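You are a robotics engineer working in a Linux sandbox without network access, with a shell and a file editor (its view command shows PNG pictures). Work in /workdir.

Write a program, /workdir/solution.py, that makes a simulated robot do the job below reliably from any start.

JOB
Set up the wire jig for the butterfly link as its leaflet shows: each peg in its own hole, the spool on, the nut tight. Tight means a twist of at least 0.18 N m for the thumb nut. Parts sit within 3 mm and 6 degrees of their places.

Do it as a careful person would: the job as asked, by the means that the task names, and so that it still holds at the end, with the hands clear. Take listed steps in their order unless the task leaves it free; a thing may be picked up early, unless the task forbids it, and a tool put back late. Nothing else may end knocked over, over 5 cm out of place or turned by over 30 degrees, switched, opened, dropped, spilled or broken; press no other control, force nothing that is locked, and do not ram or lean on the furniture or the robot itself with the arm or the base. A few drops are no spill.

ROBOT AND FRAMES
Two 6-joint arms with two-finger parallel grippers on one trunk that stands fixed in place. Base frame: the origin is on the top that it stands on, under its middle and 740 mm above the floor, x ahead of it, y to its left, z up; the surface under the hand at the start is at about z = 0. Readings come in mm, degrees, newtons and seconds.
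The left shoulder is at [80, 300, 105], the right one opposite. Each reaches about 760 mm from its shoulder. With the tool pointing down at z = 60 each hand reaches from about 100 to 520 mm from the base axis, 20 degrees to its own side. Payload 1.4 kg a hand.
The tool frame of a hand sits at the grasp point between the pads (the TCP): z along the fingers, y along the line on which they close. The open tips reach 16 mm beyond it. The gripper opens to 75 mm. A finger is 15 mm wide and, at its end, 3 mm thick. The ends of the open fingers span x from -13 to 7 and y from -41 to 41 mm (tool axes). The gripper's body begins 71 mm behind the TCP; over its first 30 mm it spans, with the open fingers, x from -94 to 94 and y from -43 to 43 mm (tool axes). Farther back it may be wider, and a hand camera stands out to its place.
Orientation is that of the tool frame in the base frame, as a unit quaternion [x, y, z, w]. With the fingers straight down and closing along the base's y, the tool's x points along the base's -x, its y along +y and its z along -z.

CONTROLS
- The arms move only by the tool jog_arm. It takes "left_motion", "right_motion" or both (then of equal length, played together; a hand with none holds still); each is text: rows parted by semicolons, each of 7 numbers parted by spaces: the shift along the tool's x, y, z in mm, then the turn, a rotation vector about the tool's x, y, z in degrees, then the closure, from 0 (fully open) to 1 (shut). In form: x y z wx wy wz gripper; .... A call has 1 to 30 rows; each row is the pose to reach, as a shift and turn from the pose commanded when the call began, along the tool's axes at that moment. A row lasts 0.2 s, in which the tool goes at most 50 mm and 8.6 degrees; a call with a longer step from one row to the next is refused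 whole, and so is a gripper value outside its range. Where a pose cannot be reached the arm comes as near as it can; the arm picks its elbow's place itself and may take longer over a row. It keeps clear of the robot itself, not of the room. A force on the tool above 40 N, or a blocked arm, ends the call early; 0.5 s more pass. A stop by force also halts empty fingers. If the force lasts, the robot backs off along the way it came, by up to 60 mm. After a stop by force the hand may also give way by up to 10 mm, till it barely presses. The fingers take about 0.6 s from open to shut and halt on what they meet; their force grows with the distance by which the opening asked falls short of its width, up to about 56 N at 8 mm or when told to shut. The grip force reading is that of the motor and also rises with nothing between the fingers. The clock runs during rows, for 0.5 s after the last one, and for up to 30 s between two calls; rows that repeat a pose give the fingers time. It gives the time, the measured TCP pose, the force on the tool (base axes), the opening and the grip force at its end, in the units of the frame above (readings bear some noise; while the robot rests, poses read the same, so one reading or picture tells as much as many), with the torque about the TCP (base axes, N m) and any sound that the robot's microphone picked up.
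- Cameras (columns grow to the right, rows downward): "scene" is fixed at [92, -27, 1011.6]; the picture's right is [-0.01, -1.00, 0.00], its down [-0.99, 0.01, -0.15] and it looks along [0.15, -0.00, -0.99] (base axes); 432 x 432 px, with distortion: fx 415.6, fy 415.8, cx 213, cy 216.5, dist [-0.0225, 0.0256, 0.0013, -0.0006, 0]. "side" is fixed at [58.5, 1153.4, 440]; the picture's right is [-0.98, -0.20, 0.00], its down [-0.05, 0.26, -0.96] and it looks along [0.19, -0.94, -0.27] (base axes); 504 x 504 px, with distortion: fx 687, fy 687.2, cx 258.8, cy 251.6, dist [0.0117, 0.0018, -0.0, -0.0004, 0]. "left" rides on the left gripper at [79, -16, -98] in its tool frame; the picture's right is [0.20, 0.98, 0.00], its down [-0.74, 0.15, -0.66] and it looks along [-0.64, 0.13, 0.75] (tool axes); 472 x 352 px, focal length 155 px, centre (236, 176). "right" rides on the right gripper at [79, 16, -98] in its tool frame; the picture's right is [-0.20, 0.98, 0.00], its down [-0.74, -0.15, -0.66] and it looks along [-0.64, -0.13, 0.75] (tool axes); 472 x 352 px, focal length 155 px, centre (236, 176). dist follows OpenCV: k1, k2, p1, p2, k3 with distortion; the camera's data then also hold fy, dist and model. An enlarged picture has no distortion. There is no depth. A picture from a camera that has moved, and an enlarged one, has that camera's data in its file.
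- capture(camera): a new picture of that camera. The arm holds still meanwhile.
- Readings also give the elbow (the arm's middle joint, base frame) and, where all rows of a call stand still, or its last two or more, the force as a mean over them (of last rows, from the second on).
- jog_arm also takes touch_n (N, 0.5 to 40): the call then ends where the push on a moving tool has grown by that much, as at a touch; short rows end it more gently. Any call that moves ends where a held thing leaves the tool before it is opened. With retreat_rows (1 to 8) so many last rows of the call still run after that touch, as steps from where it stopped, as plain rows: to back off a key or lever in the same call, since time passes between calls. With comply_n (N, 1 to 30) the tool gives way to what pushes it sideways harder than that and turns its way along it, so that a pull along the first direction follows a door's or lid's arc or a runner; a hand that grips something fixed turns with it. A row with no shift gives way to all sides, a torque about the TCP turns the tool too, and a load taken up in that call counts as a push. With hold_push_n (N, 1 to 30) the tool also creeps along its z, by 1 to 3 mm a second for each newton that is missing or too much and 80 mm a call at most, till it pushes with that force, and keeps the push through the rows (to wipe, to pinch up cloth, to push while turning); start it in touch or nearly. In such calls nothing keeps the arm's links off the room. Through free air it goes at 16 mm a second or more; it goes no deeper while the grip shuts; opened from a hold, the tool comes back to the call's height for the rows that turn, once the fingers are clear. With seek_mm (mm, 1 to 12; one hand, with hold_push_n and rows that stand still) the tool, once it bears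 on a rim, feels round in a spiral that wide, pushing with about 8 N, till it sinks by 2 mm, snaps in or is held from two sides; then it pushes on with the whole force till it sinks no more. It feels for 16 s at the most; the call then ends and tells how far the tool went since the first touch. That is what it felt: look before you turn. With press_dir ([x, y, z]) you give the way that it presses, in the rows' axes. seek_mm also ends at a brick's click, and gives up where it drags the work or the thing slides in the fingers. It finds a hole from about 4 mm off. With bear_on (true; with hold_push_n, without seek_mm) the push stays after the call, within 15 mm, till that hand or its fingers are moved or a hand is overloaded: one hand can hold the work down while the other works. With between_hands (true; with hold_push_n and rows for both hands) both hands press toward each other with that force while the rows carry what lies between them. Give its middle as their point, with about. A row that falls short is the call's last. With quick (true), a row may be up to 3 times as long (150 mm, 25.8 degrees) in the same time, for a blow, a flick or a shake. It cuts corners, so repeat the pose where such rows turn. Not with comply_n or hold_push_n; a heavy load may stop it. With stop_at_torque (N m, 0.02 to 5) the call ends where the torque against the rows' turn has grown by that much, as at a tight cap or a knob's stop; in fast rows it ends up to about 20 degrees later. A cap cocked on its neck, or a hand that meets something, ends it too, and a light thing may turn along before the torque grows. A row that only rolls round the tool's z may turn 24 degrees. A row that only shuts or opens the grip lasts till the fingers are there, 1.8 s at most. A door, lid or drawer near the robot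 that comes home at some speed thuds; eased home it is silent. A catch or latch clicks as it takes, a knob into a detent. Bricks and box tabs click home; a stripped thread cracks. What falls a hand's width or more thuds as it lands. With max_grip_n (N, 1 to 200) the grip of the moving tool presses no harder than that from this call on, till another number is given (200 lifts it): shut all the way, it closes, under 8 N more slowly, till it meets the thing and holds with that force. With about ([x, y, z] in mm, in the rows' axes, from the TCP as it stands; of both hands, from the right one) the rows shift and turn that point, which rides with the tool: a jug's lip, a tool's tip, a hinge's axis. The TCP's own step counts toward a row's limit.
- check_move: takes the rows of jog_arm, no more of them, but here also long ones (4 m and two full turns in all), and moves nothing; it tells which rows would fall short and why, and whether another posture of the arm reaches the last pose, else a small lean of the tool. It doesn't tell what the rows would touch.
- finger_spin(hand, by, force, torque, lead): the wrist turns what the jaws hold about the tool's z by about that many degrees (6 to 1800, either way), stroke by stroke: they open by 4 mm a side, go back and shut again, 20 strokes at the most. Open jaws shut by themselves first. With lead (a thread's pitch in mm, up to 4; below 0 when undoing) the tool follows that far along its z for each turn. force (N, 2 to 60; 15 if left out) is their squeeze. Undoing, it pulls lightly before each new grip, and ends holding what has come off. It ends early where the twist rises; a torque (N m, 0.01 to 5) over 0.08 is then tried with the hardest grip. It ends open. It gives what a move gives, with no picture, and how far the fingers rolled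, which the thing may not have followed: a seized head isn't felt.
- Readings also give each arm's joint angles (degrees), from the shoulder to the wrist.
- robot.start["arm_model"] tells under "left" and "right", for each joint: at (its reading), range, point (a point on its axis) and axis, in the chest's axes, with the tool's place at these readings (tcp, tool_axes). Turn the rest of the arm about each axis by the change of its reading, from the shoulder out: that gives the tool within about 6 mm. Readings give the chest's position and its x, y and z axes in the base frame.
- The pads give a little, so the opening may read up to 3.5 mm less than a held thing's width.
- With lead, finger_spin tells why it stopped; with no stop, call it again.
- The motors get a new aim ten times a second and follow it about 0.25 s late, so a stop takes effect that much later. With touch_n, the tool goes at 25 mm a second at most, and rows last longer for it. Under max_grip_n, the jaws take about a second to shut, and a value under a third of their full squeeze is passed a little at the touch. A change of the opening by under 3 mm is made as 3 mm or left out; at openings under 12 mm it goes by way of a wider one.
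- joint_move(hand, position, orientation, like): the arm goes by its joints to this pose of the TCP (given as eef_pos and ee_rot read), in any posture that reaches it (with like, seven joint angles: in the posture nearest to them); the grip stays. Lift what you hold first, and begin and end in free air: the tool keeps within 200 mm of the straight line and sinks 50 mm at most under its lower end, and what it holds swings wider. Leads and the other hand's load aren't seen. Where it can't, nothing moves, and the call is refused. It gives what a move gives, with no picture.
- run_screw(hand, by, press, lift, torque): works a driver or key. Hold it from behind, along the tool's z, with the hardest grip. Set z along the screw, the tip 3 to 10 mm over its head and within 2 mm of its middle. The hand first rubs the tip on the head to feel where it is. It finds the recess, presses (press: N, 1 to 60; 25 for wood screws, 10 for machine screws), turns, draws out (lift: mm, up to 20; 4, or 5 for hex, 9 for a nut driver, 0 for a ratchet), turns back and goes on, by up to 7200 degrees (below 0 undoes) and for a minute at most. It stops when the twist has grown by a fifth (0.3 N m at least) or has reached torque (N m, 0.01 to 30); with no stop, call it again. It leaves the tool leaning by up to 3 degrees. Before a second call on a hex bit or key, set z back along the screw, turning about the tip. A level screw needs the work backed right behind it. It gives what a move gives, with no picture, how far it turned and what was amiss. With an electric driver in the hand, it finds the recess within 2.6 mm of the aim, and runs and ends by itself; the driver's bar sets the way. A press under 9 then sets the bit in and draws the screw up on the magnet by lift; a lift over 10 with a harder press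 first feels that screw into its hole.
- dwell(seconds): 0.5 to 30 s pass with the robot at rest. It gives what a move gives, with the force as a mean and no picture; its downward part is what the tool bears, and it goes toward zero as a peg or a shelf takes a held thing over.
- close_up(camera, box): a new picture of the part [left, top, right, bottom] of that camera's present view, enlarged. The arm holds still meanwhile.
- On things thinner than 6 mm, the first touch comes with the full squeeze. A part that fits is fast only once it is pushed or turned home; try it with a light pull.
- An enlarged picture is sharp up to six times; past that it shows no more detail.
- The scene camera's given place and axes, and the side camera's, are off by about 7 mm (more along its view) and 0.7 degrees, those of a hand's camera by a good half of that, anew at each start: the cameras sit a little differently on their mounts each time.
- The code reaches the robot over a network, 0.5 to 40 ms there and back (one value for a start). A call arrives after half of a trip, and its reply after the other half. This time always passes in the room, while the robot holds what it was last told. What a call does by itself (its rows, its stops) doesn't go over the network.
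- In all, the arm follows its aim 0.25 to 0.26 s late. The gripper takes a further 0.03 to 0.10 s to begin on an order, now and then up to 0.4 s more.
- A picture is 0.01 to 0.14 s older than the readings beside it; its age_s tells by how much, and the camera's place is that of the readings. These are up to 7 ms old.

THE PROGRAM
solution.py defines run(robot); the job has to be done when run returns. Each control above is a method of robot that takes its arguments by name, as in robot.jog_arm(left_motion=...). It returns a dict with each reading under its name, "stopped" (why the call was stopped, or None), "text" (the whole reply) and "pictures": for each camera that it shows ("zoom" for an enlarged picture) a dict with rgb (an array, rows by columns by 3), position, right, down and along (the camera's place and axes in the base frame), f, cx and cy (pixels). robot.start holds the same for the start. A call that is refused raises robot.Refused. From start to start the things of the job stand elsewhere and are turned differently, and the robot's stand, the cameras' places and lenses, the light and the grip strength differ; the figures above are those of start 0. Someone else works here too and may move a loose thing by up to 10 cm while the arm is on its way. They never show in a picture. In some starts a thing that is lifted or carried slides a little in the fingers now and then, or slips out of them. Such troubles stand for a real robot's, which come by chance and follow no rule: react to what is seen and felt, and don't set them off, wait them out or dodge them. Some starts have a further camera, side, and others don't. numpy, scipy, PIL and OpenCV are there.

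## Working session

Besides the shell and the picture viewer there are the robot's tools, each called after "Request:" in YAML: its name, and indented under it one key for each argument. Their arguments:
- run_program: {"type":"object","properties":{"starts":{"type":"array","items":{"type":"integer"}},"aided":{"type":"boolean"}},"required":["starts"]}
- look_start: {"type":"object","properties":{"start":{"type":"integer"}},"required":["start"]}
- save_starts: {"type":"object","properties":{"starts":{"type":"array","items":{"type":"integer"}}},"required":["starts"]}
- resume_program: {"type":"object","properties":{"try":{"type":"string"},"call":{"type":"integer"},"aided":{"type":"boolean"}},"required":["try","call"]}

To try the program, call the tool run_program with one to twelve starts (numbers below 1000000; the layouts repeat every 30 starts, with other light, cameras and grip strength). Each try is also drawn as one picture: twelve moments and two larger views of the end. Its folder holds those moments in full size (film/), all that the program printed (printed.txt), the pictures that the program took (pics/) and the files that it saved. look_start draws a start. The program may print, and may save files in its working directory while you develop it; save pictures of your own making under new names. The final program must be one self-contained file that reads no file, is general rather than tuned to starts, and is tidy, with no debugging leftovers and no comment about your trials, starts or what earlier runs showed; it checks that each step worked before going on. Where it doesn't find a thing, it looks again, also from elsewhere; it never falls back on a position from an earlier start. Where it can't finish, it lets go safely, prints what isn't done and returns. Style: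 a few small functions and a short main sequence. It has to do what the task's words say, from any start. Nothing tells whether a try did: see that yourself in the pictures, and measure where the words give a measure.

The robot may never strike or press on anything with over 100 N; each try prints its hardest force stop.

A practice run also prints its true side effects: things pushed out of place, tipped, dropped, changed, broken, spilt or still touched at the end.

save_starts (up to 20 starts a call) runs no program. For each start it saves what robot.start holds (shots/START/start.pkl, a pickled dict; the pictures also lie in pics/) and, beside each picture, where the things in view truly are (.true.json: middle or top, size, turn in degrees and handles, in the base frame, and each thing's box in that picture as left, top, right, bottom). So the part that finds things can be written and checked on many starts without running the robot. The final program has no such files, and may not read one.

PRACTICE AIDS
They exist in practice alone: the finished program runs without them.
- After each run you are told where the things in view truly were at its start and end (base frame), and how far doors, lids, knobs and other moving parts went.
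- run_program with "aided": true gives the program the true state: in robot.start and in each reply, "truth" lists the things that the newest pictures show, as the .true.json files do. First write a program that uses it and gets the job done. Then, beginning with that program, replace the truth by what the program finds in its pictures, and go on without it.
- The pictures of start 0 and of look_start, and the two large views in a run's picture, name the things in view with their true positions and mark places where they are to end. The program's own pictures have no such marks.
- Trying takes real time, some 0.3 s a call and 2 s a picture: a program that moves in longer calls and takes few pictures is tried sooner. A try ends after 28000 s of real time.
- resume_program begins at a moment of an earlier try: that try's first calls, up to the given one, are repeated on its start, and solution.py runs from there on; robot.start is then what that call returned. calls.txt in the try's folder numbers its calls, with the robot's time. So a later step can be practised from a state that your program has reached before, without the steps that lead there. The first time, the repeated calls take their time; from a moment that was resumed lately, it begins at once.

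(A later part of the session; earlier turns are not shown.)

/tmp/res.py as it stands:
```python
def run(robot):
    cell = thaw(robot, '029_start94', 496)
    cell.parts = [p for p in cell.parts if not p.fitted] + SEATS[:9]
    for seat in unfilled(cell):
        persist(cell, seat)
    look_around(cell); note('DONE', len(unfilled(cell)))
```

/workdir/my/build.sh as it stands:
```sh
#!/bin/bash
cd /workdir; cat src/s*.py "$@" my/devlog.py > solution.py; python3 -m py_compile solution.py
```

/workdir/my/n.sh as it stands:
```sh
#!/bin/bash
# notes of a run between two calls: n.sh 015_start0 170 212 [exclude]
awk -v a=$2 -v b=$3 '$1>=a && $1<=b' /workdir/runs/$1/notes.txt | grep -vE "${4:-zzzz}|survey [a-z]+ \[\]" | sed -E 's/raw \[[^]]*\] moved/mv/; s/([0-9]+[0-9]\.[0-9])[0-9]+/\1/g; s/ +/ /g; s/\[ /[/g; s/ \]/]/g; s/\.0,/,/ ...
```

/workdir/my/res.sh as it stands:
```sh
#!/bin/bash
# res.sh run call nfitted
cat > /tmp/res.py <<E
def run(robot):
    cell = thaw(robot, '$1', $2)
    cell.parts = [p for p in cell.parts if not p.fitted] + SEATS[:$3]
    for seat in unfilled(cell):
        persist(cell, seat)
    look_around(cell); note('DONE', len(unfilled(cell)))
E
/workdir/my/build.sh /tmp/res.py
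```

```bash
cd /workdir && my/n.sh 030_start94 0 130 "down|jig|still" | cut -c1-200 | head -40; my/res.sh 029_start34 669 9
```

```text
0 plan collar [-255.7 103.3 13.5] 44 left cost 32.4 8.27 hold [0.5 -2.29 24.7] [-0 -0.98 -0.21] open 18.3 [54.1 3.98 123.5 84.0 84.6 -85.5]
9 sight collar [-265.7 104.6 13.] raw 14.9 moved [-9.95 1.33 -0.5] tilt 41.4 turned 3.44 score 1.51
14 sight collar [-255.6 102.9 13.2] raw 13.5 moved [0.12 -0.43 0.2] tilt 41.5 turned 0.07 score 1.47
17 sight collar [-255.6 102.7 13.3] raw 13.5 moved [-0.05 -0.13 0.12] tilt 41.6 turned 0.13 score 1.20
22 sight collar [-255.7 102.7 13.4] raw 13.2 moved [-0.04 -0.09 0.08] tilt 41.5 turned 0.07 score 0.99
26 sight collar [-255.7 102.7 13.3] raw 13.2 moved [-0.03 0.04 -0.01] tilt 41.5 turned 0.09 score 1.05
26 closing [-0.18 0.36 0.48] [-0 -0.98 -0.2]
28 held [0.86 -1.7 25.5] mv [0.53 0.59 0.26] axis [-0 -0.99 -0.15] turned 3.36 score 0.75 open 8.60
29 lay [25 110 21.] [0.43 -0.25 0.87] 6.60
48 laid [2.97 -0.02 2.61]
50 plan collar [25 110 14.5] 0 left cost 8.19 2.63 hold [0.5 0 16.] [-0 0 -1.] open 43.0 [46.0 33.3 73.4 71.1 88.7 -5.41]
55 sight collar [29.8 115.6 14.5] raw 13.8 moved [4.81 5.67 0.] tilt 0.13 turned 0.13 score 2.33
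58 sight collar [24.8 111.1 14.5] raw 14.6 moved [-0.16 1.12 0.07] tilt 0.16 turned 0.04 score 2.37
61 sight collar [24.3 110.7 14.2] raw 14.4 moved [-0.46 -0.4 -0.35] tilt 0.13 turned 0.07 score 2.35
62 closing [-0.06 -0.12 -0.58] [-0 0 -1.]
64 held [0.04 0.08 15.2] mv [-0.39 0.08 -0.21] axis [-0.01 0 -1.] turned 0.19 score 1.64 open 27.5
69 held [0.1 0.1 15.2] mv [0.05 0.02 0.03] axis [-0.01 -0 -1.] turned 0.41 score 1.27 open 27.5
91 held [0.17 0.09 14.9] mv [0.07 -0.01 -0.27] axis [-0 -0 -1.] turned 0.41 score 0.92 open 27.5
91 gap [-0.1 -1.02 -0.34] [1.05 -1.39 8.5]
95 SEATED collar [-0.04 -0.01 1.05] 0.13 1.85
95 plan nut [-202.8 -38.2 20.5] 13 left cost 5.44 3.67 hold [0.5 -0 14.] [-0 -0 -1.] open 39.4 [84.1 0.93 116.5 72.2 93.9 64.9]
103 sight nut [-206.8 -34.9 19.5] raw 21.5 moved [-4.03 3.31 -1.] tilt 0.04 turned 13.1 score 1.77
103 plan nut [-202.8 -38.2 19.5] 0 left cost 2.46 0.69 hold [0.5 0 12.] [-0 -0 -1.] open 39.4 [82.8 -8.82 124.5 62.0 88.6 31.4]
107 sight nut [-205.3 -36.6 19.5] raw 19.5 moved [-2.48 1.66 0.] tilt 0.02 turned 0.04 score 1.66
110 sight nut [-203.1 -37.4 19.4] raw 20.6 moved [-0.27 0.86 -0.03] tilt 0.09 turned 0.09 score 1.83
112 sight nut [-203.5 -37.2 19.1] raw 21.1 moved [-0.47 0.12 -0.29] tilt 0.11 turned 0.09 score 1.99
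117 closing [0.3 0.7 -0.06] [-0.01 -0.01 -1.]
119 held [2.5 -0.23 11.7] mv [1.7 -0.23 -0.24] axis [-0.02 -0.01 -1.] turned 1.07 score 1.33 open 23.1
125 held [2.54 -0.24 11.7] mv [0.04 -0.01 0.03] axis [-0.02 -0.01 -1.] turned 0.02 score 1.36 open 23.1
```

Request:
resume_program:
  try: "029_start34"
  call: 669

```text
start 34: the program ran to its end; ended at 1307 s after 259 calls; force stops 1, the hardest at 40 N; side effects: none; picture: runs/031_start34/film.png
truly, at the start (base frame, mm): small blue peg middle [248.0, -244.0, 15.0], turned 172.0 degrees; small blue peg middle [256.0, -166.0, 25.0], turned 123.0 degrees; small blue peg middle [366.0, -14.0, 25.0], turned 24.0 degrees; small blue peg middle [126.0, -71.0, 15.0], turned -1.0 degrees; medium red peg middle [404.0, -44.0, 25.0], turned 51.0 degrees; medium red peg middle [509.0, -86.0, 25.0], turned 17.0 degrees; large yellow peg middle [293.0, -282.0, 15.0], turned 107.0 degrees; large yellow peg middle [260.0, 148.0, 25.0], turned -121.0 degrees; copper wire spool middle [228.0, 221.0, 25.0], turned -16.0 degrees; brake collar middle [140.0, 244.0, 13.0], turned 153.0 degrees; thumb nut middle [65.0, 112.0, 17.0], turned -27.0 degrees; short brown ring cone middle [309.0, 451.0, 28.0], turned -50.0 degrees; wire jig leaflet middle [486.0, 171.0, 133.0], turned -50.0 degrees; tall brown ring cone middle [303.0, 505.0, 40.0], turned -50.0 degrees; teal t-shirt middle [612.0, -412.0, 36.0], its own corners (two of the hem, then the upper outer ends) [[666.0, -470.0, 5.0], [614.0, -419.0, 5.0], [656.0, -311.0, 5.0], [588.0, -503.0, 5.0]], the middle of its top edge [576.0, -333.0, 9.0], 20% lying open; white basket middle [621.0, -408.0, 43.0], turned 40.0 degrees
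truly, at the end (base frame, mm): small blue peg middle [246.0, -45.0, 32.0], turned -152.0 degrees; small blue peg middle [274.0, -22.0, 32.0], turned 144.0 degrees; small blue peg middle [267.0, -97.0, 32.0], turned 24.0 degrees; small blue peg middle [197.0, -14.0, 32.0], turned -138.0 degrees; medium red peg middle [207.0, -54.0, 32.0], turned 156.0 degrees; medium red peg middle [230.0, -81.0, 32.0], turned 127.0 degrees; large yellow peg middle [283.0, -61.0, 32.0], turned 166.0 degrees; large yellow peg middle [237.0, -5.0, 32.0], turned -140.0 degrees; copper wire spool middle [179.0, 36.0, 43.0], turned 59.0 degrees; brake collar middle [179.0, 36.0, 62.0], turned 14.0 degrees; thumb nut middle [179.0, 36.0, 74.0], turned 56.0 degrees; short brown ring cone middle [309.0, 451.0, 28.0], turned -50.0 degrees; tall brown ring cone middle [303.0, 505.0, 40.0], turned -50.0 degrees; wire jig leaflet middle [486.0, 171.0, 133.0], turned -50.0 degrees
```

```bash
cd /workdir && my/n.sh 031_start34 0 60 "down|jig|still" | cut -c1-170 | head -16; cp -r src my/src_v9; my/build.sh; cat my/sum.sh
```

```text
0 plan collar [-256.2 103.7 13.] 42 right cost 33.9 9.71 hold [0.5 2.29 24.7] [0 0.98 -0.21] open 18.3 [65.8 54.1 47.1 60.6 57.6 30.9]
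10 sight collar [-263.0 104.1 13.] raw 17.0 moved [-6.8 0.36 0.] tilt 41.8 turned 0.87 score 1.07
13 sight collar [-258.4 101.5 12.7] raw 14.3 moved [-2.23 -2.17 -0.26] tilt 42.0 turned 0.26 score 1.05
24 sight collar [-257.8 102.4 13.0] raw 14.0 moved [0.56 0.85 0.34] tilt 41.8 turned 0.23 score 1.07
30 sight collar [-258.1 101.6 12.6] raw 13.0 moved [-0.26 -0.76 -0.43] tilt 41.7 turned 0.25 score 1.01
35 sight collar [-258.3 101.6 12.7] raw 12.6 moved [-0.23 -0.06 0.07] tilt 41.8 turned 0.08 score 0.98
35 closing [-0.42 -0.21 0.57] [0.01 0.98 -0.2]
37 held [1.26 0.45 23.1] mv [1.18 -1.84 -2.18] axis [0 1 0.02] turned 12.7 score 0.52 open 8.40
38 lay [25 110 23.5] [-0.71 0 0.71] 3.00
51 laid [-2.26 1.19 -0.19]
53 plan collar [25 110 14.5] 0 left cost 7.51 2.62 hold [0.5 0 16.] [-0 0 -1.] open 43.0 [46.2 33.8 72.6 71.7 89.0 -5.09]
#!/bin/bash
# summary of runs: sum.sh 015
for d in /workdir/runs/$1*; do echo "== $(basename $d) $(grep -c SEATED $d/notes.txt) seated"; grep -E "TROUBLE|BLOCKED|seek|PRESS|TWISTS|DONE|Trouble|Error|meeting|lay |laid" $d/notes.txt | grep -v "raise " | cut -c1-${2:-170}; done
```

Request:
run_program:
  starts: [60,61,62,63,124,65,66,67,68,99]

```text
start 60: the program ran to its end; ended at 1100 s after 816 calls; force stops 0; side effects: none; picture: runs/032_start60/film.png
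truly, at the start (base frame, mm): small blue peg middle [166.0, -132.0, 15.0], turned -131.0 degrees; small blue peg middle [197.0, 52.0, 15.0], turned 40.0 degrees; small blue peg middle [436.0, -78.0, 25.0], turned -22.0 degrees; small blue peg middle [178.0, 88.0, 15.0], turned 149.0 degrees; medium red peg middle [392.0, 26.0, 25.0], turned 8.0 degrees; medium red peg middle [429.0, -171.0, 25.0], turned 71.0 degrees; large yellow peg middle [238.0, -253.0, 15.0], turned 32.0 degrees; large yellow peg middle [445.0, -10.0, 25.0], turned 154.0 degrees; copper wire spool middle [446.0, 221.0, 25.0], turned 96.0 degrees; brake collar middle [293.0, 279.0, 15.0], turned -116.0 degrees; thumb nut middle [226.0, 271.0, 17.0], turned -6.0 degrees; teal t-shirt middle [308.0, -470.0, 36.0], its own corners (two of the hem, then the upper outer ends) [[307.0, -549.0, 5.0], [304.0, -476.0, 5.0], [410.0, -427.0, 5.0], [228.0, -519.0, 5.0]], the middle of its top edge [337.0, -387.0, 9.0], 20% lying open; white basket middle [317.0, -473.0, 43.0], turned -4.0 degrees; wire jig middle [300.0, 82.0, 46.0], turned -94.0 degrees; short white ring cone middle [638.0, -325.0, 28.0], turned -94.0 degrees; tall white ring cone middle [671.0, -282.0, 40.0], turned -94.0 degrees
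truly, at the end (base frame, mm): small blue peg middle [276.0, -3.0, 32.0], turned -151.0 degrees; small blue peg middle [284.0, 104.0, 32.0], turned 70.0 degrees; small blue peg middle [334.0, 47.0, 32.0], turned -8.0 degrees; small blue peg middle [298.0, 49.0, 32.0], turned 162.0 degrees; medium red peg middle [261.0, 34.0, 32.0], turned 141.0 degrees; medium red peg middle [263.0, 69.0, 32.0], turned 160.0 degrees; large yellow peg middle [313.0, 12.0, 32.0], turned -96.0 degrees; large yellow peg middle [319.0, 84.0, 32.0], turned 169.0 degrees; copper wire spool middle [305.0, 154.0, 43.0], turned -2.0 degrees; brake collar middle [305.0, 154.0, 62.0], turned -114.0 degrees; thumb nut middle [305.0, 154.0, 74.0], turned -17.0 degrees; teal t-shirt middle [308.0, -470.0, 36.0], its own corners (two of the hem, then the upper outer ends) [[307.0, -549.0, 5.0], [304.0, -476.0, 5.0], [410.0, -427.0, 5.0], [228.0, -519.0, 5.0]], the middle of its top edge [337.0, -387.0, 9.0], 20% lying open; white basket middle [317.0, -473.0, 43.0], turned -4.0 degrees; wire jig middle [300.0, 82.0, 46.0], turned -94.0 degrees
red: the red is not where it was

start 61: the program ran to its end; ended at 1079 s after 807 calls; force stops 0; side effects: none; picture: runs/032_start61/film.png
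truly, at the start (base frame, mm): small blue peg middle [162.0, -128.0, 15.0], turned -103.0 degrees; small blue peg middle [235.0, -233.0, 25.0], turned 136.0 degrees; small blue peg middle [431.0, 82.0, 25.0], turned 102.0 degrees; small blue peg middle [197.0, -189.0, 15.0], turned 60.0 degrees; medium red peg middle [476.0, -127.0, 25.0], turned 105.0 degrees; medium red peg middle [448.0, -246.0, 20.0], turned 99.0 degrees; large yellow peg middle [226.0, -303.0, 15.0], turned -173.0 degrees; large yellow peg middle [419.0, 9.0, 25.0], turned 22.0 degrees; copper wire spool middle [369.0, 190.0, 25.0], turned -86.0 degrees; brake collar middle [294.0, 231.0, 15.0], turned -148.0 degrees; thumb nut middle [200.0, 141.0, 17.0], turned 8.0 degrees; short brown ring cone middle [636.0, 327.0, 28.0], turned -86.0 degrees; teal t-shirt middle [371.0, -549.0, 36.0], its own corners (two of the hem, then the upper outer ends) [[380.0, -627.0, 5.0], [368.0, -556.0, 5.0], [466.0, -493.0, 5.0], [297.0, -608.0, 5.0]], the middle of its top edge [388.0, -463.0, 9.0], 20% lying open; white basket middle [380.0, -551.0, 43.0], turned 4.0 degrees; green project board middle [341.0, -7.0, 13.0], turned -86.0 degrees; short beige ring cone middle [629.0, 436.0, 28.0], turned -86.0 degrees
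truly, at the end (base frame, mm): small blue peg middle [329.0, -33.0, 32.0], turned -118.0 degrees; small blue peg middle [293.0, -35.0, 32.0], turned 167.0 degrees; small blue peg middle [278.0, -91.0, 32.0], turned 71.0 degrees; small blue peg middle [272.0, 17.0, 32.0], turned 14.0 degrees; medium red peg middle [256.0, -20.0, 32.0], turned 132.0 degrees; medium red peg middle [258.0, -56.0, 32.0], turned 23.0 degrees; large yellow peg middle [308.0, 2.0, 32.0], turned 171.0 degrees; large yellow peg middle [313.0, -70.0, 32.0], turned 8.0 degrees; copper wire spool middle [287.0, 69.0, 43.0], turned -57.0 degrees; brake collar middle [287.0, 70.0, 62.0], turned -132.0 degrees; thumb nut middle [286.0, 69.0, 74.0], turned 49.0 degrees; teal t-shirt middle [371.0, -549.0, 36.0], its own corners (two of the hem, then the upper outer ends) [[380.0, -627.0, 5.0], [368.0, -556.0, 5.0], [466.0, -493.0, 5.0], [297.0, -608.0, 5.0]], the middle of its top edge [388.0, -463.0, 9.0], 20% lying open; white basket middle [380.0, -551.0, 43.0], turned 4.0 degrees

start 62: the program ran to its end; ended at 1255 s after 914 calls; force stops 0; side effects: none; picture: runs/032_start62/film.png
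truly, at the start (base frame, mm): small blue peg middle [222.0, -202.0, 25.0], turned 50.0 degrees; small blue peg middle [185.0, -146.0, 15.0], turned 97.0 degrees; small blue peg middle [476.0, -58.0, 25.0], turned -57.0 degrees; small blue peg middle [257.0, -255.0, 15.0], turned -163.0 degrees; medium red peg middle [489.0, 24.0, 25.0], turned 57.0 degrees; medium red peg middle [428.0, -277.0, 15.0], turned 142.0 degrees; large yellow peg middle [178.0, -225.0, 15.0], turned -26.0 degrees; large yellow peg middle [423.0, -70.0, 25.0], turned 10.0 degrees; copper wire spool middle [473.0, 158.0, 25.0], turned -20.0 degrees; brake collar middle [311.0, 207.0, 15.0], turned 138.0 degrees; thumb nut middle [231.0, 196.0, 7.0], turned -60.0 degrees; short white ring cone middle [623.0, -414.0, 28.0], turned -98.0 degrees; teal t-shirt middle [285.0, -538.0, 36.0], its own corners (two of the hem, then the upper outer ends) [[279.0, -617.0, 5.0], [280.0, -544.0, 5.0], [389.0, -502.0, 5.0], [201.0, -582.0, 5.0]], the middle of its top edge [319.0, -457.0, 9.0], 20% lying open; green project board middle [361.0, -1.0, 13.0], turned -98.0 degrees; white basket middle [294.0, -542.0, 43.0], turned -8.0 degrees; tall white ring cone middle [659.0, -374.0, 40.0], turned -98.0 degrees
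truly, at the end (base frame, mm): small blue peg middle [344.0, -24.0, 32.0], turned 92.0 degrees; small blue peg middle [308.0, -19.0, 32.0], turned 98.0 degrees; small blue peg middle [298.0, 37.0, 32.0], turned -43.0 degrees; small blue peg middle [283.0, -70.0, 32.0], turned 55.0 degrees; medium red peg middle [270.0, -32.0, 32.0], turned 151.0 degrees; medium red peg middle [275.0, 4.0, 32.0], turned 171.0 degrees; large yellow peg middle [321.0, -57.0, 32.0], turned 50.0 degrees; large yellow peg middle [331.0, 14.0, 32.0], turned 25.0 degrees; copper wire spool middle [322.0, 84.0, 43.0], turned -93.0 degrees; brake collar middle [323.0, 84.0, 62.0], turned 168.0 degrees; thumb nut middle [322.0, 85.0, 74.0], turned -80.0 degrees; teal t-shirt middle [285.0, -538.0, 36.0], its own corners (two of the hem, then the upper outer ends) [[279.0, -617.0, 5.0], [280.0, -544.0, 5.0], [389.0, -502.0, 5.0], [201.0, -582.0, 5.0]], the middle of its top edge [319.0, -457.0, 9.0], 20% lying open; white basket middle [294.0, -542.0, 43.0], turned -8.0 degrees
blue: the blue is not in the fingers

start 63: the program ran to its end; ended at 1540 s after 1105 calls; force stops 1, the hardest at 40 N; side effects: none; picture: runs/032_start63/film.png
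truly, at the start (base frame, mm): small blue peg middle [220.0, -202.0, 15.0], turned 25.0 degrees; small blue peg middle [209.0, -172.0, 15.0], turned 36.0 degrees; small blue peg middle [462.0, -62.0, 25.0], turned 39.0 degrees; small blue peg middle [354.0, -378.0, 15.0], turned 100.0 degrees; medium red peg middle [416.0, -72.0, 25.0], turned 170.0 degrees; medium red peg middle [426.0, -290.0, 29.0], turned -76.0 degrees; large yellow peg middle [287.0, -372.0, 15.0], turned 44.0 degrees; large yellow peg middle [493.0, -167.0, 25.0], turned -157.0 degrees; copper wire spool middle [444.0, 2.0, 25.0], turned 24.0 degrees; brake collar middle [170.0, 28.0, 13.0], turned -82.0 degrees; thumb nut middle [141.0, 129.0, 11.0], turned -59.0 degrees; short brown ring cone middle [573.0, 313.0, 28.0], turned -76.0 degrees; green project board middle [341.0, -67.0, 13.0], turned -76.0 degrees; tall brown ring cone middle [592.0, 364.0, 40.0], turned -76.0 degrees; wire jig middle [291.0, -72.0, 46.0], turned -76.0 degrees; teal t-shirt middle [464.0, -595.0, 36.0], its own corners (two of the hem, then the upper outer ends) [[488.0, -671.0, 5.0], [463.0, -603.0, 5.0], [549.0, -524.0, 5.0], [403.0, -666.0, 5.0]], the middle of its top edge [467.0, -508.0, 9.0], 20% lying open
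truly, at the end (base frame, mm): small blue peg middle [270.0, -54.0, 32.0], turned 24.0 degrees; small blue peg middle [334.0, -95.0, 32.0], turned 1.0 degrees; small blue peg middle [294.0, -160.0, 32.0], turned 23.0 degrees; small blue peg middle [299.0, -103.0, 32.0], turned 153.0 degrees; medium red peg middle [260.0, -93.0, 32.0], turned 152.0 degrees; medium red peg middle [268.0, -128.0, 32.0], turned -61.0 degrees; large yellow peg middle [325.0, -134.0, 32.0], turned -55.0 degrees; large yellow peg middle [309.0, -64.0, 32.0], turned -22.0 degrees; copper wire spool middle [277.0, 0.0, 43.0], turned 19.0 degrees; brake collar middle [276.0, 0.0, 62.0], turned -162.0 degrees; thumb nut middle [277.0, 0.0, 74.0], turned -168.0 degrees; teal t-shirt middle [464.0, -595.0, 36.0], its own corners (two of the hem, then the upper outer ends) [[488.0, -671.0, 5.0], [463.0, -603.0, 5.0], [549.0, -524.0, 5.0], [403.0, -666.0, 5.0]], the middle of its top edge [467.0, -508.0, 9.0], 20% lying open; white basket middle [474.0, -596.0, 43.0], turned 14.0 degrees; green project board middle [341.0, -68.0, 13.0], turned -76.0 degrees; wire jig middle [293.0, -71.0, 46.0], turned -78.0 degrees
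yellow: the yellow is not where it was
yellow: the yellow sits badly in the fingers
yellow: stopped in row 1 (right hand): the held thing left the tool; the commanded pose is now the measured one
red: stopped in row 1 (right hand): the force on the tool passed its limit at 40 N (the readings are from after the stop); the commanded pose is now the measured one
red: stopped in row 5 (right hand): the held thing left the tool; the commanded pose is now the measured one
red: stopped in row 3 (right hand): the held thing left the tool; the commanded pose is now the measured one
collar: no clear way for the left arm
collar: stopped in row 6 (left hand): the held thing left the tool; the commanded pose is now the measured one
nut: no clear way for the right arm
nut: no clear way for the right arm

start 124: the program ran to its end; ended at 1056 s after 782 calls; force stops 0; side effects: none; picture: runs/032_start124/film.png
truly, at the start (base frame, mm): small blue peg middle [248.0, -244.0, 15.0], turned 172.0 degrees; small blue peg middle [256.0, -166.0, 25.0], turned 123.0 degrees; small blue peg middle [366.0, -14.0, 25.0], turned 24.0 degrees; small blue peg middle [126.0, -71.0, 15.0], turned -1.0 degrees; medium red peg middle [404.0, -44.0, 25.0], turned 51.0 degrees; medium red peg middle [509.0, -86.0, 25.0], turned 17.0 degrees; large yellow peg middle [293.0, -282.0, 15.0], turned 107.0 degrees; large yellow peg middle [260.0, 148.0, 25.0], turned -121.0 degrees; copper wire spool middle [228.0, 221.0, 25.0], turned -16.0 degrees; brake collar middle [140.0, 244.0, 13.0], turned 153.0 degrees; thumb nut middle [65.0, 112.0, 17.0], turned -27.0 degrees; short brown ring cone middle [309.0, 451.0, 28.0], turned -50.0 degrees; wire jig leaflet middle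 [485.0, 171.0, 133.0], turned -50.0 degrees; tall brown ring cone middle [303.0, 505.0, 40.0], turned -50.0 degrees; teal t-shirt middle [612.0, -412.0, 36.0], its own corners (two of the hem, then the upper outer ends) [[666.0, -470.0, 5.0], [614.0, -419.0, 5.0], [656.0, -311.0, 5.0], [588.0, -503.0, 5.0]], the middle of its top edge [576.0, -333.0, 9.0], 20% lying open; white basket middle [621.0, -408.0, 43.0], turned 40.0 degrees
truly, at the end (base frame, mm): small blue peg middle [246.0, -44.0, 32.0], turned -143.0 degrees; small blue peg middle [198.0, -14.0, 32.0], turned 145.0 degrees; small blue peg middle [267.0, -97.0, 32.0], turned 23.0 degrees; small blue peg middle [274.0, -21.0, 32.0], turned -27.0 degrees; medium red peg middle [207.0, -53.0, 32.0], turned 156.0 degrees; medium red peg middle [230.0, -81.0, 32.0], turned -44.0 degrees; large yellow peg middle [283.0, -60.0, 32.0], turned 158.0 degrees; large yellow peg middle [237.0, -5.0, 32.0], turned -136.0 degrees; copper wire spool middle [179.0, 37.0, 43.0], turned 49.0 degrees; brake collar middle [179.0, 37.0, 62.0], turned -137.0 degrees; thumb nut middle [179.0, 37.0, 74.0], turned 55.0 degrees; short beige ring cone middle [238.0, 535.0, 28.0], turned -50.0 degrees; short brown ring cone middle [309.0, 451.0, 28.0], turned -50.0 degrees; tall brown ring cone middle [303.0, 505.0, 40.0], turned -50.0 degrees; wire jig leaflet middle [485.0, 171.0, 133.0], turned -50.0 degrees
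spool: the spool is not where it was

start 65: the program ran to its end; ended at 1277 s after 911 calls; force stops 0; side effects: none; picture: runs/032_start65/film.png
truly, at the start (base frame, mm): small blue peg middle [176.0, -178.0, 15.0], turned -115.0 degrees; small blue peg middle [195.0, -206.0, 15.0], turned -140.0 degrees; small blue peg middle [291.0, 122.0, 25.0], turned -23.0 degrees; small blue peg middle [239.0, -318.0, 7.0], turned -52.0 degrees; medium red peg middle [310.0, 164.0, 25.0], turned 101.0 degrees; medium red peg middle [443.0, -230.0, 15.0], turned 35.0 degrees; large yellow peg middle [345.0, -342.0, 15.0], turned 5.0 degrees; large yellow peg middle [414.0, 11.0, 25.0], turned -141.0 degrees; copper wire spool middle [170.0, 174.0, 25.0], turned -20.0 degrees; brake collar middle [147.0, 82.0, 15.0], turned -146.0 degrees; thumb nut middle [-10.0, 87.0, 7.0], turned 14.0 degrees; short beige ring cone middle [294.0, 509.0, 28.0], turned -55.0 degrees; tall beige ring cone middle [293.0, 563.0, 40.0], turned -55.0 degrees; tall brown ring cone middle [356.0, 472.0, 40.0], turned -55.0 degrees; short brown ring cone middle [357.0, 418.0, 28.0], turned -55.0 degrees; teal t-shirt middle [579.0, -469.0, 36.0], its own corners (two of the hem, then the upper outer ends) [[628.0, -531.0, 5.0], [580.0, -476.0, 5.0], [632.0, -372.0, 5.0], [547.0, -557.0, 5.0]], the middle of its top edge [551.0, -386.0, 9.0], 20% lying open
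truly, at the end (base frame, mm): small blue peg middle [248.0, -68.0, 32.0], turned -161.0 degrees; small blue peg middle [278.0, -48.0, 32.0], turned -109.0 degrees; small blue peg middle [203.0, -33.0, 32.0], turned 22.0 degrees; small blue peg middle [264.0, -123.0, 32.0], turned -28.0 degrees; medium red peg middle [209.0, -73.0, 32.0], turned 56.0 degrees; medium red peg middle [229.0, -103.0, 32.0], turned 49.0 degrees; large yellow peg middle [243.0, -28.0, 32.0], turned 72.0 degrees; large yellow peg middle [283.0, -88.0, 32.0], turned -171.0 degrees; copper wire spool middle [189.0, 19.0, 43.0], turned 43.0 degrees; brake collar middle [190.0, 19.0, 62.0], turned -161.0 degrees; thumb nut middle [190.0, 19.0, 74.0], turned 158.0 degrees; short beige ring cone middle [294.0, 509.0, 28.0], turned -55.0 degrees; tall beige ring cone middle [293.0, 563.0, 40.0], turned -55.0 degrees; tall brown ring cone middle [356.0, 472.0, 40.0], turned -55.0 degrees; short brown ring cone middle [357.0, 418.0, 28.0], turned -55.0 degrees; wire jig middle [230.0, -41.0, 46.0], turned -56.0 degrees

start 66: the program ran to its end; ended at 987 s after 742 calls; force stops 0; side effects: none; picture: runs/032_start66/film.png
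truly, at the start (base frame, mm): small blue peg middle [208.0, -120.0, 25.0], turned -15.0 degrees; small blue peg middle [172.0, -174.0, 7.0], turned 101.0 degrees; small blue peg middle [449.0, 167.0, 25.0], turned 136.0 degrees; small blue peg middle [243.0, -72.0, 25.0], turned -41.0 degrees; medium red peg middle [369.0, 89.0, 25.0], turned -149.0 degrees; medium red peg middle [479.0, -142.0, 25.0], turned -15.0 degrees; large yellow peg middle [267.0, -243.0, 15.0], turned 150.0 degrees; large yellow peg middle [465.0, -6.0, 25.0], turned 34.0 degrees; copper wire spool middle [437.0, 50.0, 25.0], turned 89.0 degrees; brake collar middle [230.0, 322.0, 15.0], turned 43.0 degrees; thumb nut middle [195.0, 229.0, 17.0], turned -30.0 degrees; teal t-shirt middle [378.0, -457.0, 36.0], its own corners (two of the hem, then the upper outer ends) [[391.0, -536.0, 5.0], [376.0, -465.0, 5.0], [471.0, -398.0, 5.0], [307.0, -520.0, 5.0]], the middle of its top edge [393.0, -371.0, 9.0], 20% lying open; white basket middle [388.0, -459.0, 43.0], turned 6.0 degrees; wire jig middle [277.0, 85.0, 46.0], turned -84.0 degrees; short brown ring cone middle [608.0, 428.0, 28.0], turned -84.0 degrees; wire jig leaflet middle [589.0, 83.0, 133.0], turned -83.0 degrees
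truly, at the end (base frame, mm): small blue peg middle [315.0, 56.0, 32.0], turned 16.0 degrees; small blue peg middle [267.0, -3.0, 32.0], turned -99.0 degrees; small blue peg middle [280.0, 53.0, 32.0], turned -158.0 degrees; small blue peg middle [256.0, 104.0, 32.0], turned -80.0 degrees; medium red peg middle [242.0, 67.0, 32.0], turned 104.0 degrees; medium red peg middle [246.0, 31.0, 32.0], turned 16.0 degrees; large yellow peg middle [294.0, 90.0, 32.0], turned -149.0 degrees; large yellow peg middle [301.0, 19.0, 32.0], turned 19.0 degrees; copper wire spool middle [268.0, 157.0, 43.0], turned 134.0 degrees; brake collar middle [268.0, 157.0, 62.0], turned 13.0 degrees; thumb nut middle [269.0, 157.0, 74.0], turned -29.0 degrees; teal t-shirt middle [378.0, -457.0, 36.0], its own corners (two of the hem, then the upper outer ends) [[391.0, -536.0, 5.0], [376.0, -465.0, 5.0], [471.0, -398.0, 5.0], [307.0, -520.0, 5.0]], the middle of its top edge [393.0, -371.0, 9.0], 20% lying open; white basket middle [388.0, -459.0, 43.0], turned 6.0 degrees; wire jig middle [276.0, 85.0, 46.0], turned -84.0 degrees

start 67: the program ran to its end; ended at 1004 s after 739 calls; force stops 0; side effects: none; picture: runs/032_start67/film.png
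truly, at the start (base frame, mm): small blue peg middle [318.0, -285.0, 15.0], turned 61.0 degrees; small blue peg middle [144.0, -83.0, 15.0], turned 136.0 degrees; small blue peg middle [468.0, -143.0, 25.0], turned 6.0 degrees; small blue peg middle [195.0, 33.0, 25.0], turned -167.0 degrees; medium red peg middle [359.0, -27.0, 25.0], turned -94.0 degrees; medium red peg middle [402.0, -226.0, 15.0], turned 151.0 degrees; large yellow peg middle [264.0, -201.0, 29.0], turned -88.0 degrees; large yellow peg middle [465.0, 18.0, 25.0], turned 6.0 degrees; copper wire spool middle [401.0, 194.0, 25.0], turned 149.0 degrees; brake collar middle [265.0, 311.0, 5.0], turned 1.0 degrees; thumb nut middle [218.0, 235.0, 17.0], turned 157.0 degrees; teal t-shirt middle [338.0, -505.0, 36.0], its own corners (two of the hem, then the upper outer ends) [[345.0, -584.0, 5.0], [335.0, -512.0, 5.0], [435.0, -453.0, 5.0], [263.0, -562.0, 5.0]], the middle of its top edge [359.0, -420.0, 9.0], 20% lying open; white basket middle [348.0, -508.0, 43.0], turned 2.0 degrees; short brown ring cone middle [633.0, 361.0, 28.0], turned -88.0 degrees; short white ring cone middle [653.0, -329.0, 28.0], turned -88.0 degrees; wire jig middle [277.0, 43.0, 46.0], turned -88.0 degrees
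truly, at the end (base frame, mm): small blue peg middle [259.0, 64.0, 32.0], turned 121.0 degrees; small blue peg middle [278.0, 11.0, 32.0], turned 167.0 degrees; small blue peg middle [262.0, -44.0, 32.0], turned -25.0 degrees; small blue peg middle [314.0, 11.0, 32.0], turned -149.0 degrees; medium red peg middle [242.0, 28.0, 32.0], turned -32.0 degrees; medium red peg middle [243.0, -8.0, 32.0], turned 150.0 degrees; large yellow peg middle [296.0, 47.0, 32.0], turned -60.0 degrees; large yellow peg middle [297.0, -25.0, 32.0], turned 6.0 degrees; copper wire spool middle [276.0, 115.0, 43.0], turned -180.0 degrees; brake collar middle [276.0, 115.0, 62.0], turned -60.0 degrees; thumb nut middle [276.0, 116.0, 74.0], turned 150.0 degrees; teal t-shirt middle [338.0, -505.0, 36.0], its own corners (two of the hem, then the upper outer ends) [[345.0, -584.0, 5.0], [335.0, -512.0, 5.0], [435.0, -453.0, 5.0], [263.0, -562.0, 5.0]], the middle of its top edge [359.0, -420.0, 9.0], 20% lying open; white basket middle [348.0, -508.0, 43.0], turned 2.0 degrees; wire jig middle [277.0, 43.0, 46.0], turned -89.0 degrees

start 68: the program ran to its end; ended at 1021 s after 760 calls; force stops 0; side effects: none; picture: runs/032_start68/film.png
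truly, at the start (base frame, mm): small blue peg middle [306.0, -280.0, 15.0], turned -99.0 degrees; small blue peg middle [205.0, -178.0, 25.0], turned -10.0 degrees; small blue peg middle [410.0, -157.0, 25.0], turned -91.0 degrees; small blue peg middle [344.0, -268.0, 15.0], turned 155.0 degrees; medium red peg middle [476.0, 101.0, 25.0], turned -141.0 degrees; medium red peg middle [453.0, -235.0, 25.0], turned 55.0 degrees; large yellow peg middle [250.0, -269.0, 15.0], turned -164.0 degrees; large yellow peg middle [402.0, -102.0, 25.0], turned -156.0 degrees; copper wire spool middle [437.0, 217.0, 25.0], turned -38.0 degrees; brake collar middle [272.0, 176.0, 15.0], turned -105.0 degrees; thumb nut middle [204.0, 211.0, 17.0], turned -68.0 degrees; teal t-shirt middle [339.0, -538.0, 36.0], its own corners (two of the hem, then the upper outer ends) [[343.0, -617.0, 5.0], [335.0, -545.0, 5.0], [437.0, -489.0, 5.0], [262.0, -593.0, 5.0]], the middle of its top edge [362.0, -454.0, 9.0], 20% lying open; white basket middle [348.0, -541.0, 43.0], turned 0.0 degrees; short brown ring cone middle [658.0, 319.0, 28.0], turned -90.0 degrees; green project board middle [343.0, 4.0, 13.0], turned -90.0 degrees; short white ring cone middle [658.0, -371.0, 28.0], turned -90.0 degrees
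truly, at the end (base frame, mm): small blue peg middle [329.0, -21.0, 32.0], turned -59.0 degrees; small blue peg middle [293.0, -21.0, 32.0], turned -12.0 degrees; small blue peg middle [275.0, 33.0, 32.0], turned -80.0 degrees; small blue peg middle [275.0, -75.0, 32.0], turned 109.0 degrees; medium red peg middle [257.0, -3.0, 32.0], turned 113.0 degrees; medium red peg middle [257.0, -39.0, 32.0], turned 90.0 degrees; large yellow peg middle [311.0, -57.0, 32.0], turned -179.0 degrees; large yellow peg middle [311.0, 15.0, 32.0], turned 142.0 degrees; copper wire spool middle [293.0, 85.0, 43.0], turned 38.0 degrees; brake collar middle [293.0, 84.0, 62.0], turned -63.0 degrees; thumb nut middle [294.0, 84.0, 74.0], turned 4.0 degrees; teal t-shirt middle [339.0, -538.0, 36.0], its own corners (two of the hem, then the upper outer ends) [[343.0, -617.0, 5.0], [335.0, -545.0, 5.0], [437.0, -489.0, 5.0], [262.0, -593.0, 5.0]], the middle of its top edge [362.0, -454.0, 9.0], 20% lying open; white basket middle [348.0, -541.0, 43.0], turned 0.0 degrees

start 99: the program ran to its end; ended at 1447 s after 1070 calls; force stops 0; side effects: none; picture: runs/032_start99/film.png
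truly, at the start (base frame, mm): small blue peg middle [174.0, 115.0, 15.0], turned 89.0 degrees; small blue peg middle [182.0, -33.0, 15.0], turned -98.0 degrees; small blue peg middle [425.0, 69.0, 25.0], turned -22.0 degrees; small blue peg middle [151.0, 8.0, 15.0], turned -168.0 degrees; medium red peg middle [404.0, 130.0, 25.0], turned 120.0 degrees; medium red peg middle [429.0, -88.0, 20.0], turned -92.0 degrees; large yellow peg middle [190.0, -121.0, 15.0], turned 130.0 degrees; large yellow peg middle [376.0, 228.0, 25.0], turned 179.0 degrees; copper wire spool middle [420.0, 306.0, 25.0], turned -44.0 degrees; brake collar middle [190.0, 270.0, 11.0], turned 92.0 degrees; thumb nut middle [230.0, 401.0, 11.0], turned 39.0 degrees; teal t-shirt middle [342.0, -408.0, 36.0], its own corners (two of the hem, then the upper outer ends) [[347.0, -487.0, 5.0], [338.0, -415.0, 5.0], [440.0, -357.0, 5.0], [266.0, -464.0, 5.0]], the middle of its top edge [364.0, -324.0, 9.0], 20% lying open; white basket middle [351.0, -411.0, 43.0], turned 1.0 degrees; wire jig middle [288.0, 141.0, 46.0], turned -89.0 degrees; green project board middle [338.0, 134.0, 13.0], turned -89.0 degrees; wire jig leaflet middle [605.0, 149.0, 133.0], turned -88.0 degrees
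truly, at the end (base frame, mm): small blue peg middle [325.0, 109.0, 32.0], turned 107.0 degrees; small blue peg middle [270.0, 162.0, 32.0], turned -55.0 degrees; small blue peg middle [271.0, 54.0, 32.0], turned -129.0 degrees; small blue peg middle [289.0, 108.0, 32.0], turned -141.0 degrees; medium red peg middle [252.0, 126.0, 32.0], turned 12.0 degrees; medium red peg middle [253.0, 90.0, 32.0], turned 142.0 degrees; large yellow peg middle [307.0, 73.0, 32.0], turned 119.0 degrees; large yellow peg middle [306.0, 144.0, 32.0], turned 168.0 degrees; copper wire spool middle [288.0, 213.0, 43.0], turned 61.0 degrees; brake collar middle [287.0, 213.0, 62.0], turned -178.0 degrees; thumb nut middle [287.0, 213.0, 74.0], turned -61.0 degrees; teal t-shirt middle [342.0, -408.0, 36.0], its own corners (two of the hem, then the upper outer ends) [[347.0, -487.0, 5.0], [338.0, -415.0, 5.0], [440.0, -357.0, 5.0], [266.0, -464.0, 5.0]], the middle of its top edge [364.0, -324.0, 9.0], 20% lying open; white basket middle [351.0, -411.0, 43.0], turned 1.0 degrees; wire jig middle [288.0, 141.0, 46.0], turned -89.0 degrees; green project board middle [338.0, 134.0, 13.0], turned -89.0 degrees
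yellow: the yellow is not where it was
yellow: stopped in row 6 (left hand): the held thing left the tool; the commanded pose is now the measured one
spool: stopped in row 4 (left hand): the held thing left the tool; the commanded pose is now the measured one
```

```bash
cd /workdir && for d in runs/032*; do echo $(basename $d) $(grep TWISTS $d/notes.txt | sed 's/.*TWISTS \([0-9.]*\) .*,\([0-9.]*,[0-9.]*\)\]/\1 \2/') $(grep -c DONE $d/notes.txt) $(grep -c BLOCKED $d/notes.txt); done; grep -n -B3 -E "TROUBLE (no clear|.*40 N)" runs/032_start63/notes.txt | cut -c1-220
```

```text
032_start124 774 TWISTS 0.31 [0, -0.05, -0.01, 0.08, 0.29, 0.28, 0.32, 0.34] 1 0
032_start60 810 TWISTS 0.31 [0, 0.2, 0.24, 0.3, 0.34, 0.4] 1 0
032_start61 800 TWISTS 0.31 [0, 0.15, 0.2, 0.19, 0.19, 0.12, 0.12, 0.02, 0.0, 0.02, -0.06, 0.18, 0.19, 0.27, 0.25, 0.31, 0.32] 1 0
032_start62 907 TWISTS 0.32 [0, 0.05, 0.22, 0.33, 0.33] 1 1
032_start63 1096 TWISTS 0.31 [0, 0.13, 0.32, 0.34] 1 0
032_start65 903 TWISTS 0.32 [0, 0.17, 0.1, 0.1, 0.01, -0.09, -0.01, 0.09, 0.22, 0.2, 0.24, 0.28, 0.29, 0.33, 0.36] 1 0
032_start66 736 TWISTS 0.31 [0, 0.07, 0.17, 0.23, 0.2, 0.23, 0.25, 0.29, 0.29, 0.38, 0.37] 1 0
032_start67 733 TWISTS 0.32 [0, -0.05, -0.03, 0.09, 0.24, 0.24, 0.31, 0.33, 0.33] 1 0
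032_start68 753 TWISTS 0.31 [0, 0.1, 0.15, 0.14, 0.09, 0.03, -0.03, 0.08, 0.11, 0.2, 0.29, 0.26, 0.31, 0.31] 1 0
032_start99 1064 TWISTS 0.31 [0, -0.07, -0.08, -0.05, 0.07, 0.13, 0.31, 0.34] 1 0
233-549 sight red [239.6   77.26  34.22] raw 35.02 moved [ 0.85 -0.07  0.22] tilt 0.21 turned 0.09 score 1.64
234-554 sight red [239.35  76.88  33.88] raw 33.98 moved [-0.25 -0.38 -0.34] tilt 0.23 turned 0.04 score 1.63
235-555 closing [ 0.22 -0.03 -0.48] [-0.  0. -1.]
236:556 TROUBLE stopped in row 1 (right hand): the force on the tool passed its limit at 40 N (the readings are from after the stop); the commanded pose is now the measured one
--
330-771 sight collar [-125.67  -94.54   11.77] raw 11.59 moved [-0.01 -0.1  -0.09] tilt 38.62 turned 0.20 score 2.24
331-771 closing [ 0.05 -0.03  0.08] [ 0.49  0.   -0.87]
332-773 held [ 3.72 -0.06 15.97] raw [ 3.65 -0.05 16.08] moved [ 2.35 -0.06 -0.03] axis [ 0.38  0.   -0.93] turned 7.24 score 1.85 open 28.60
333:774 TROUBLE no clear way for the left arm
--
380-859 jig 17 [-0.98  1.03  1.15  0.12  0.05 -0.02]
381-860 SEATED collar [-0.35 -0.39 -1.18] 0.39 2.01
382-860 plan nut [-229.94  -99.86   13.  ] 58 right cost 20.68 2.88 hold [ 1.4  -0.   13.79] [ 0.5   0.   -0.87] open 39.40 [ 82.78  18.85  97.64  42.09 110.37  71.69]
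383:861 TROUBLE no clear way for the right arm
--
392-885 jig 21 [ 0.77 -0.69  2.37 -0.49  0.33  0.26]
393-886 SEATED nut [  0.3   -0.26 -13.54] 0.29 1.27
394-886 plan nut [-229.95  -99.85   13.  ] 58 right cost 23.68 5.88 hold [ 1.4   0.   13.79] [ 0.5   0.   -0.87] open 39.40 [ 82.78  18.9   97.55  42.21 110.35  71.83]
395:887 TROUBLE no clear way for the right arm
```

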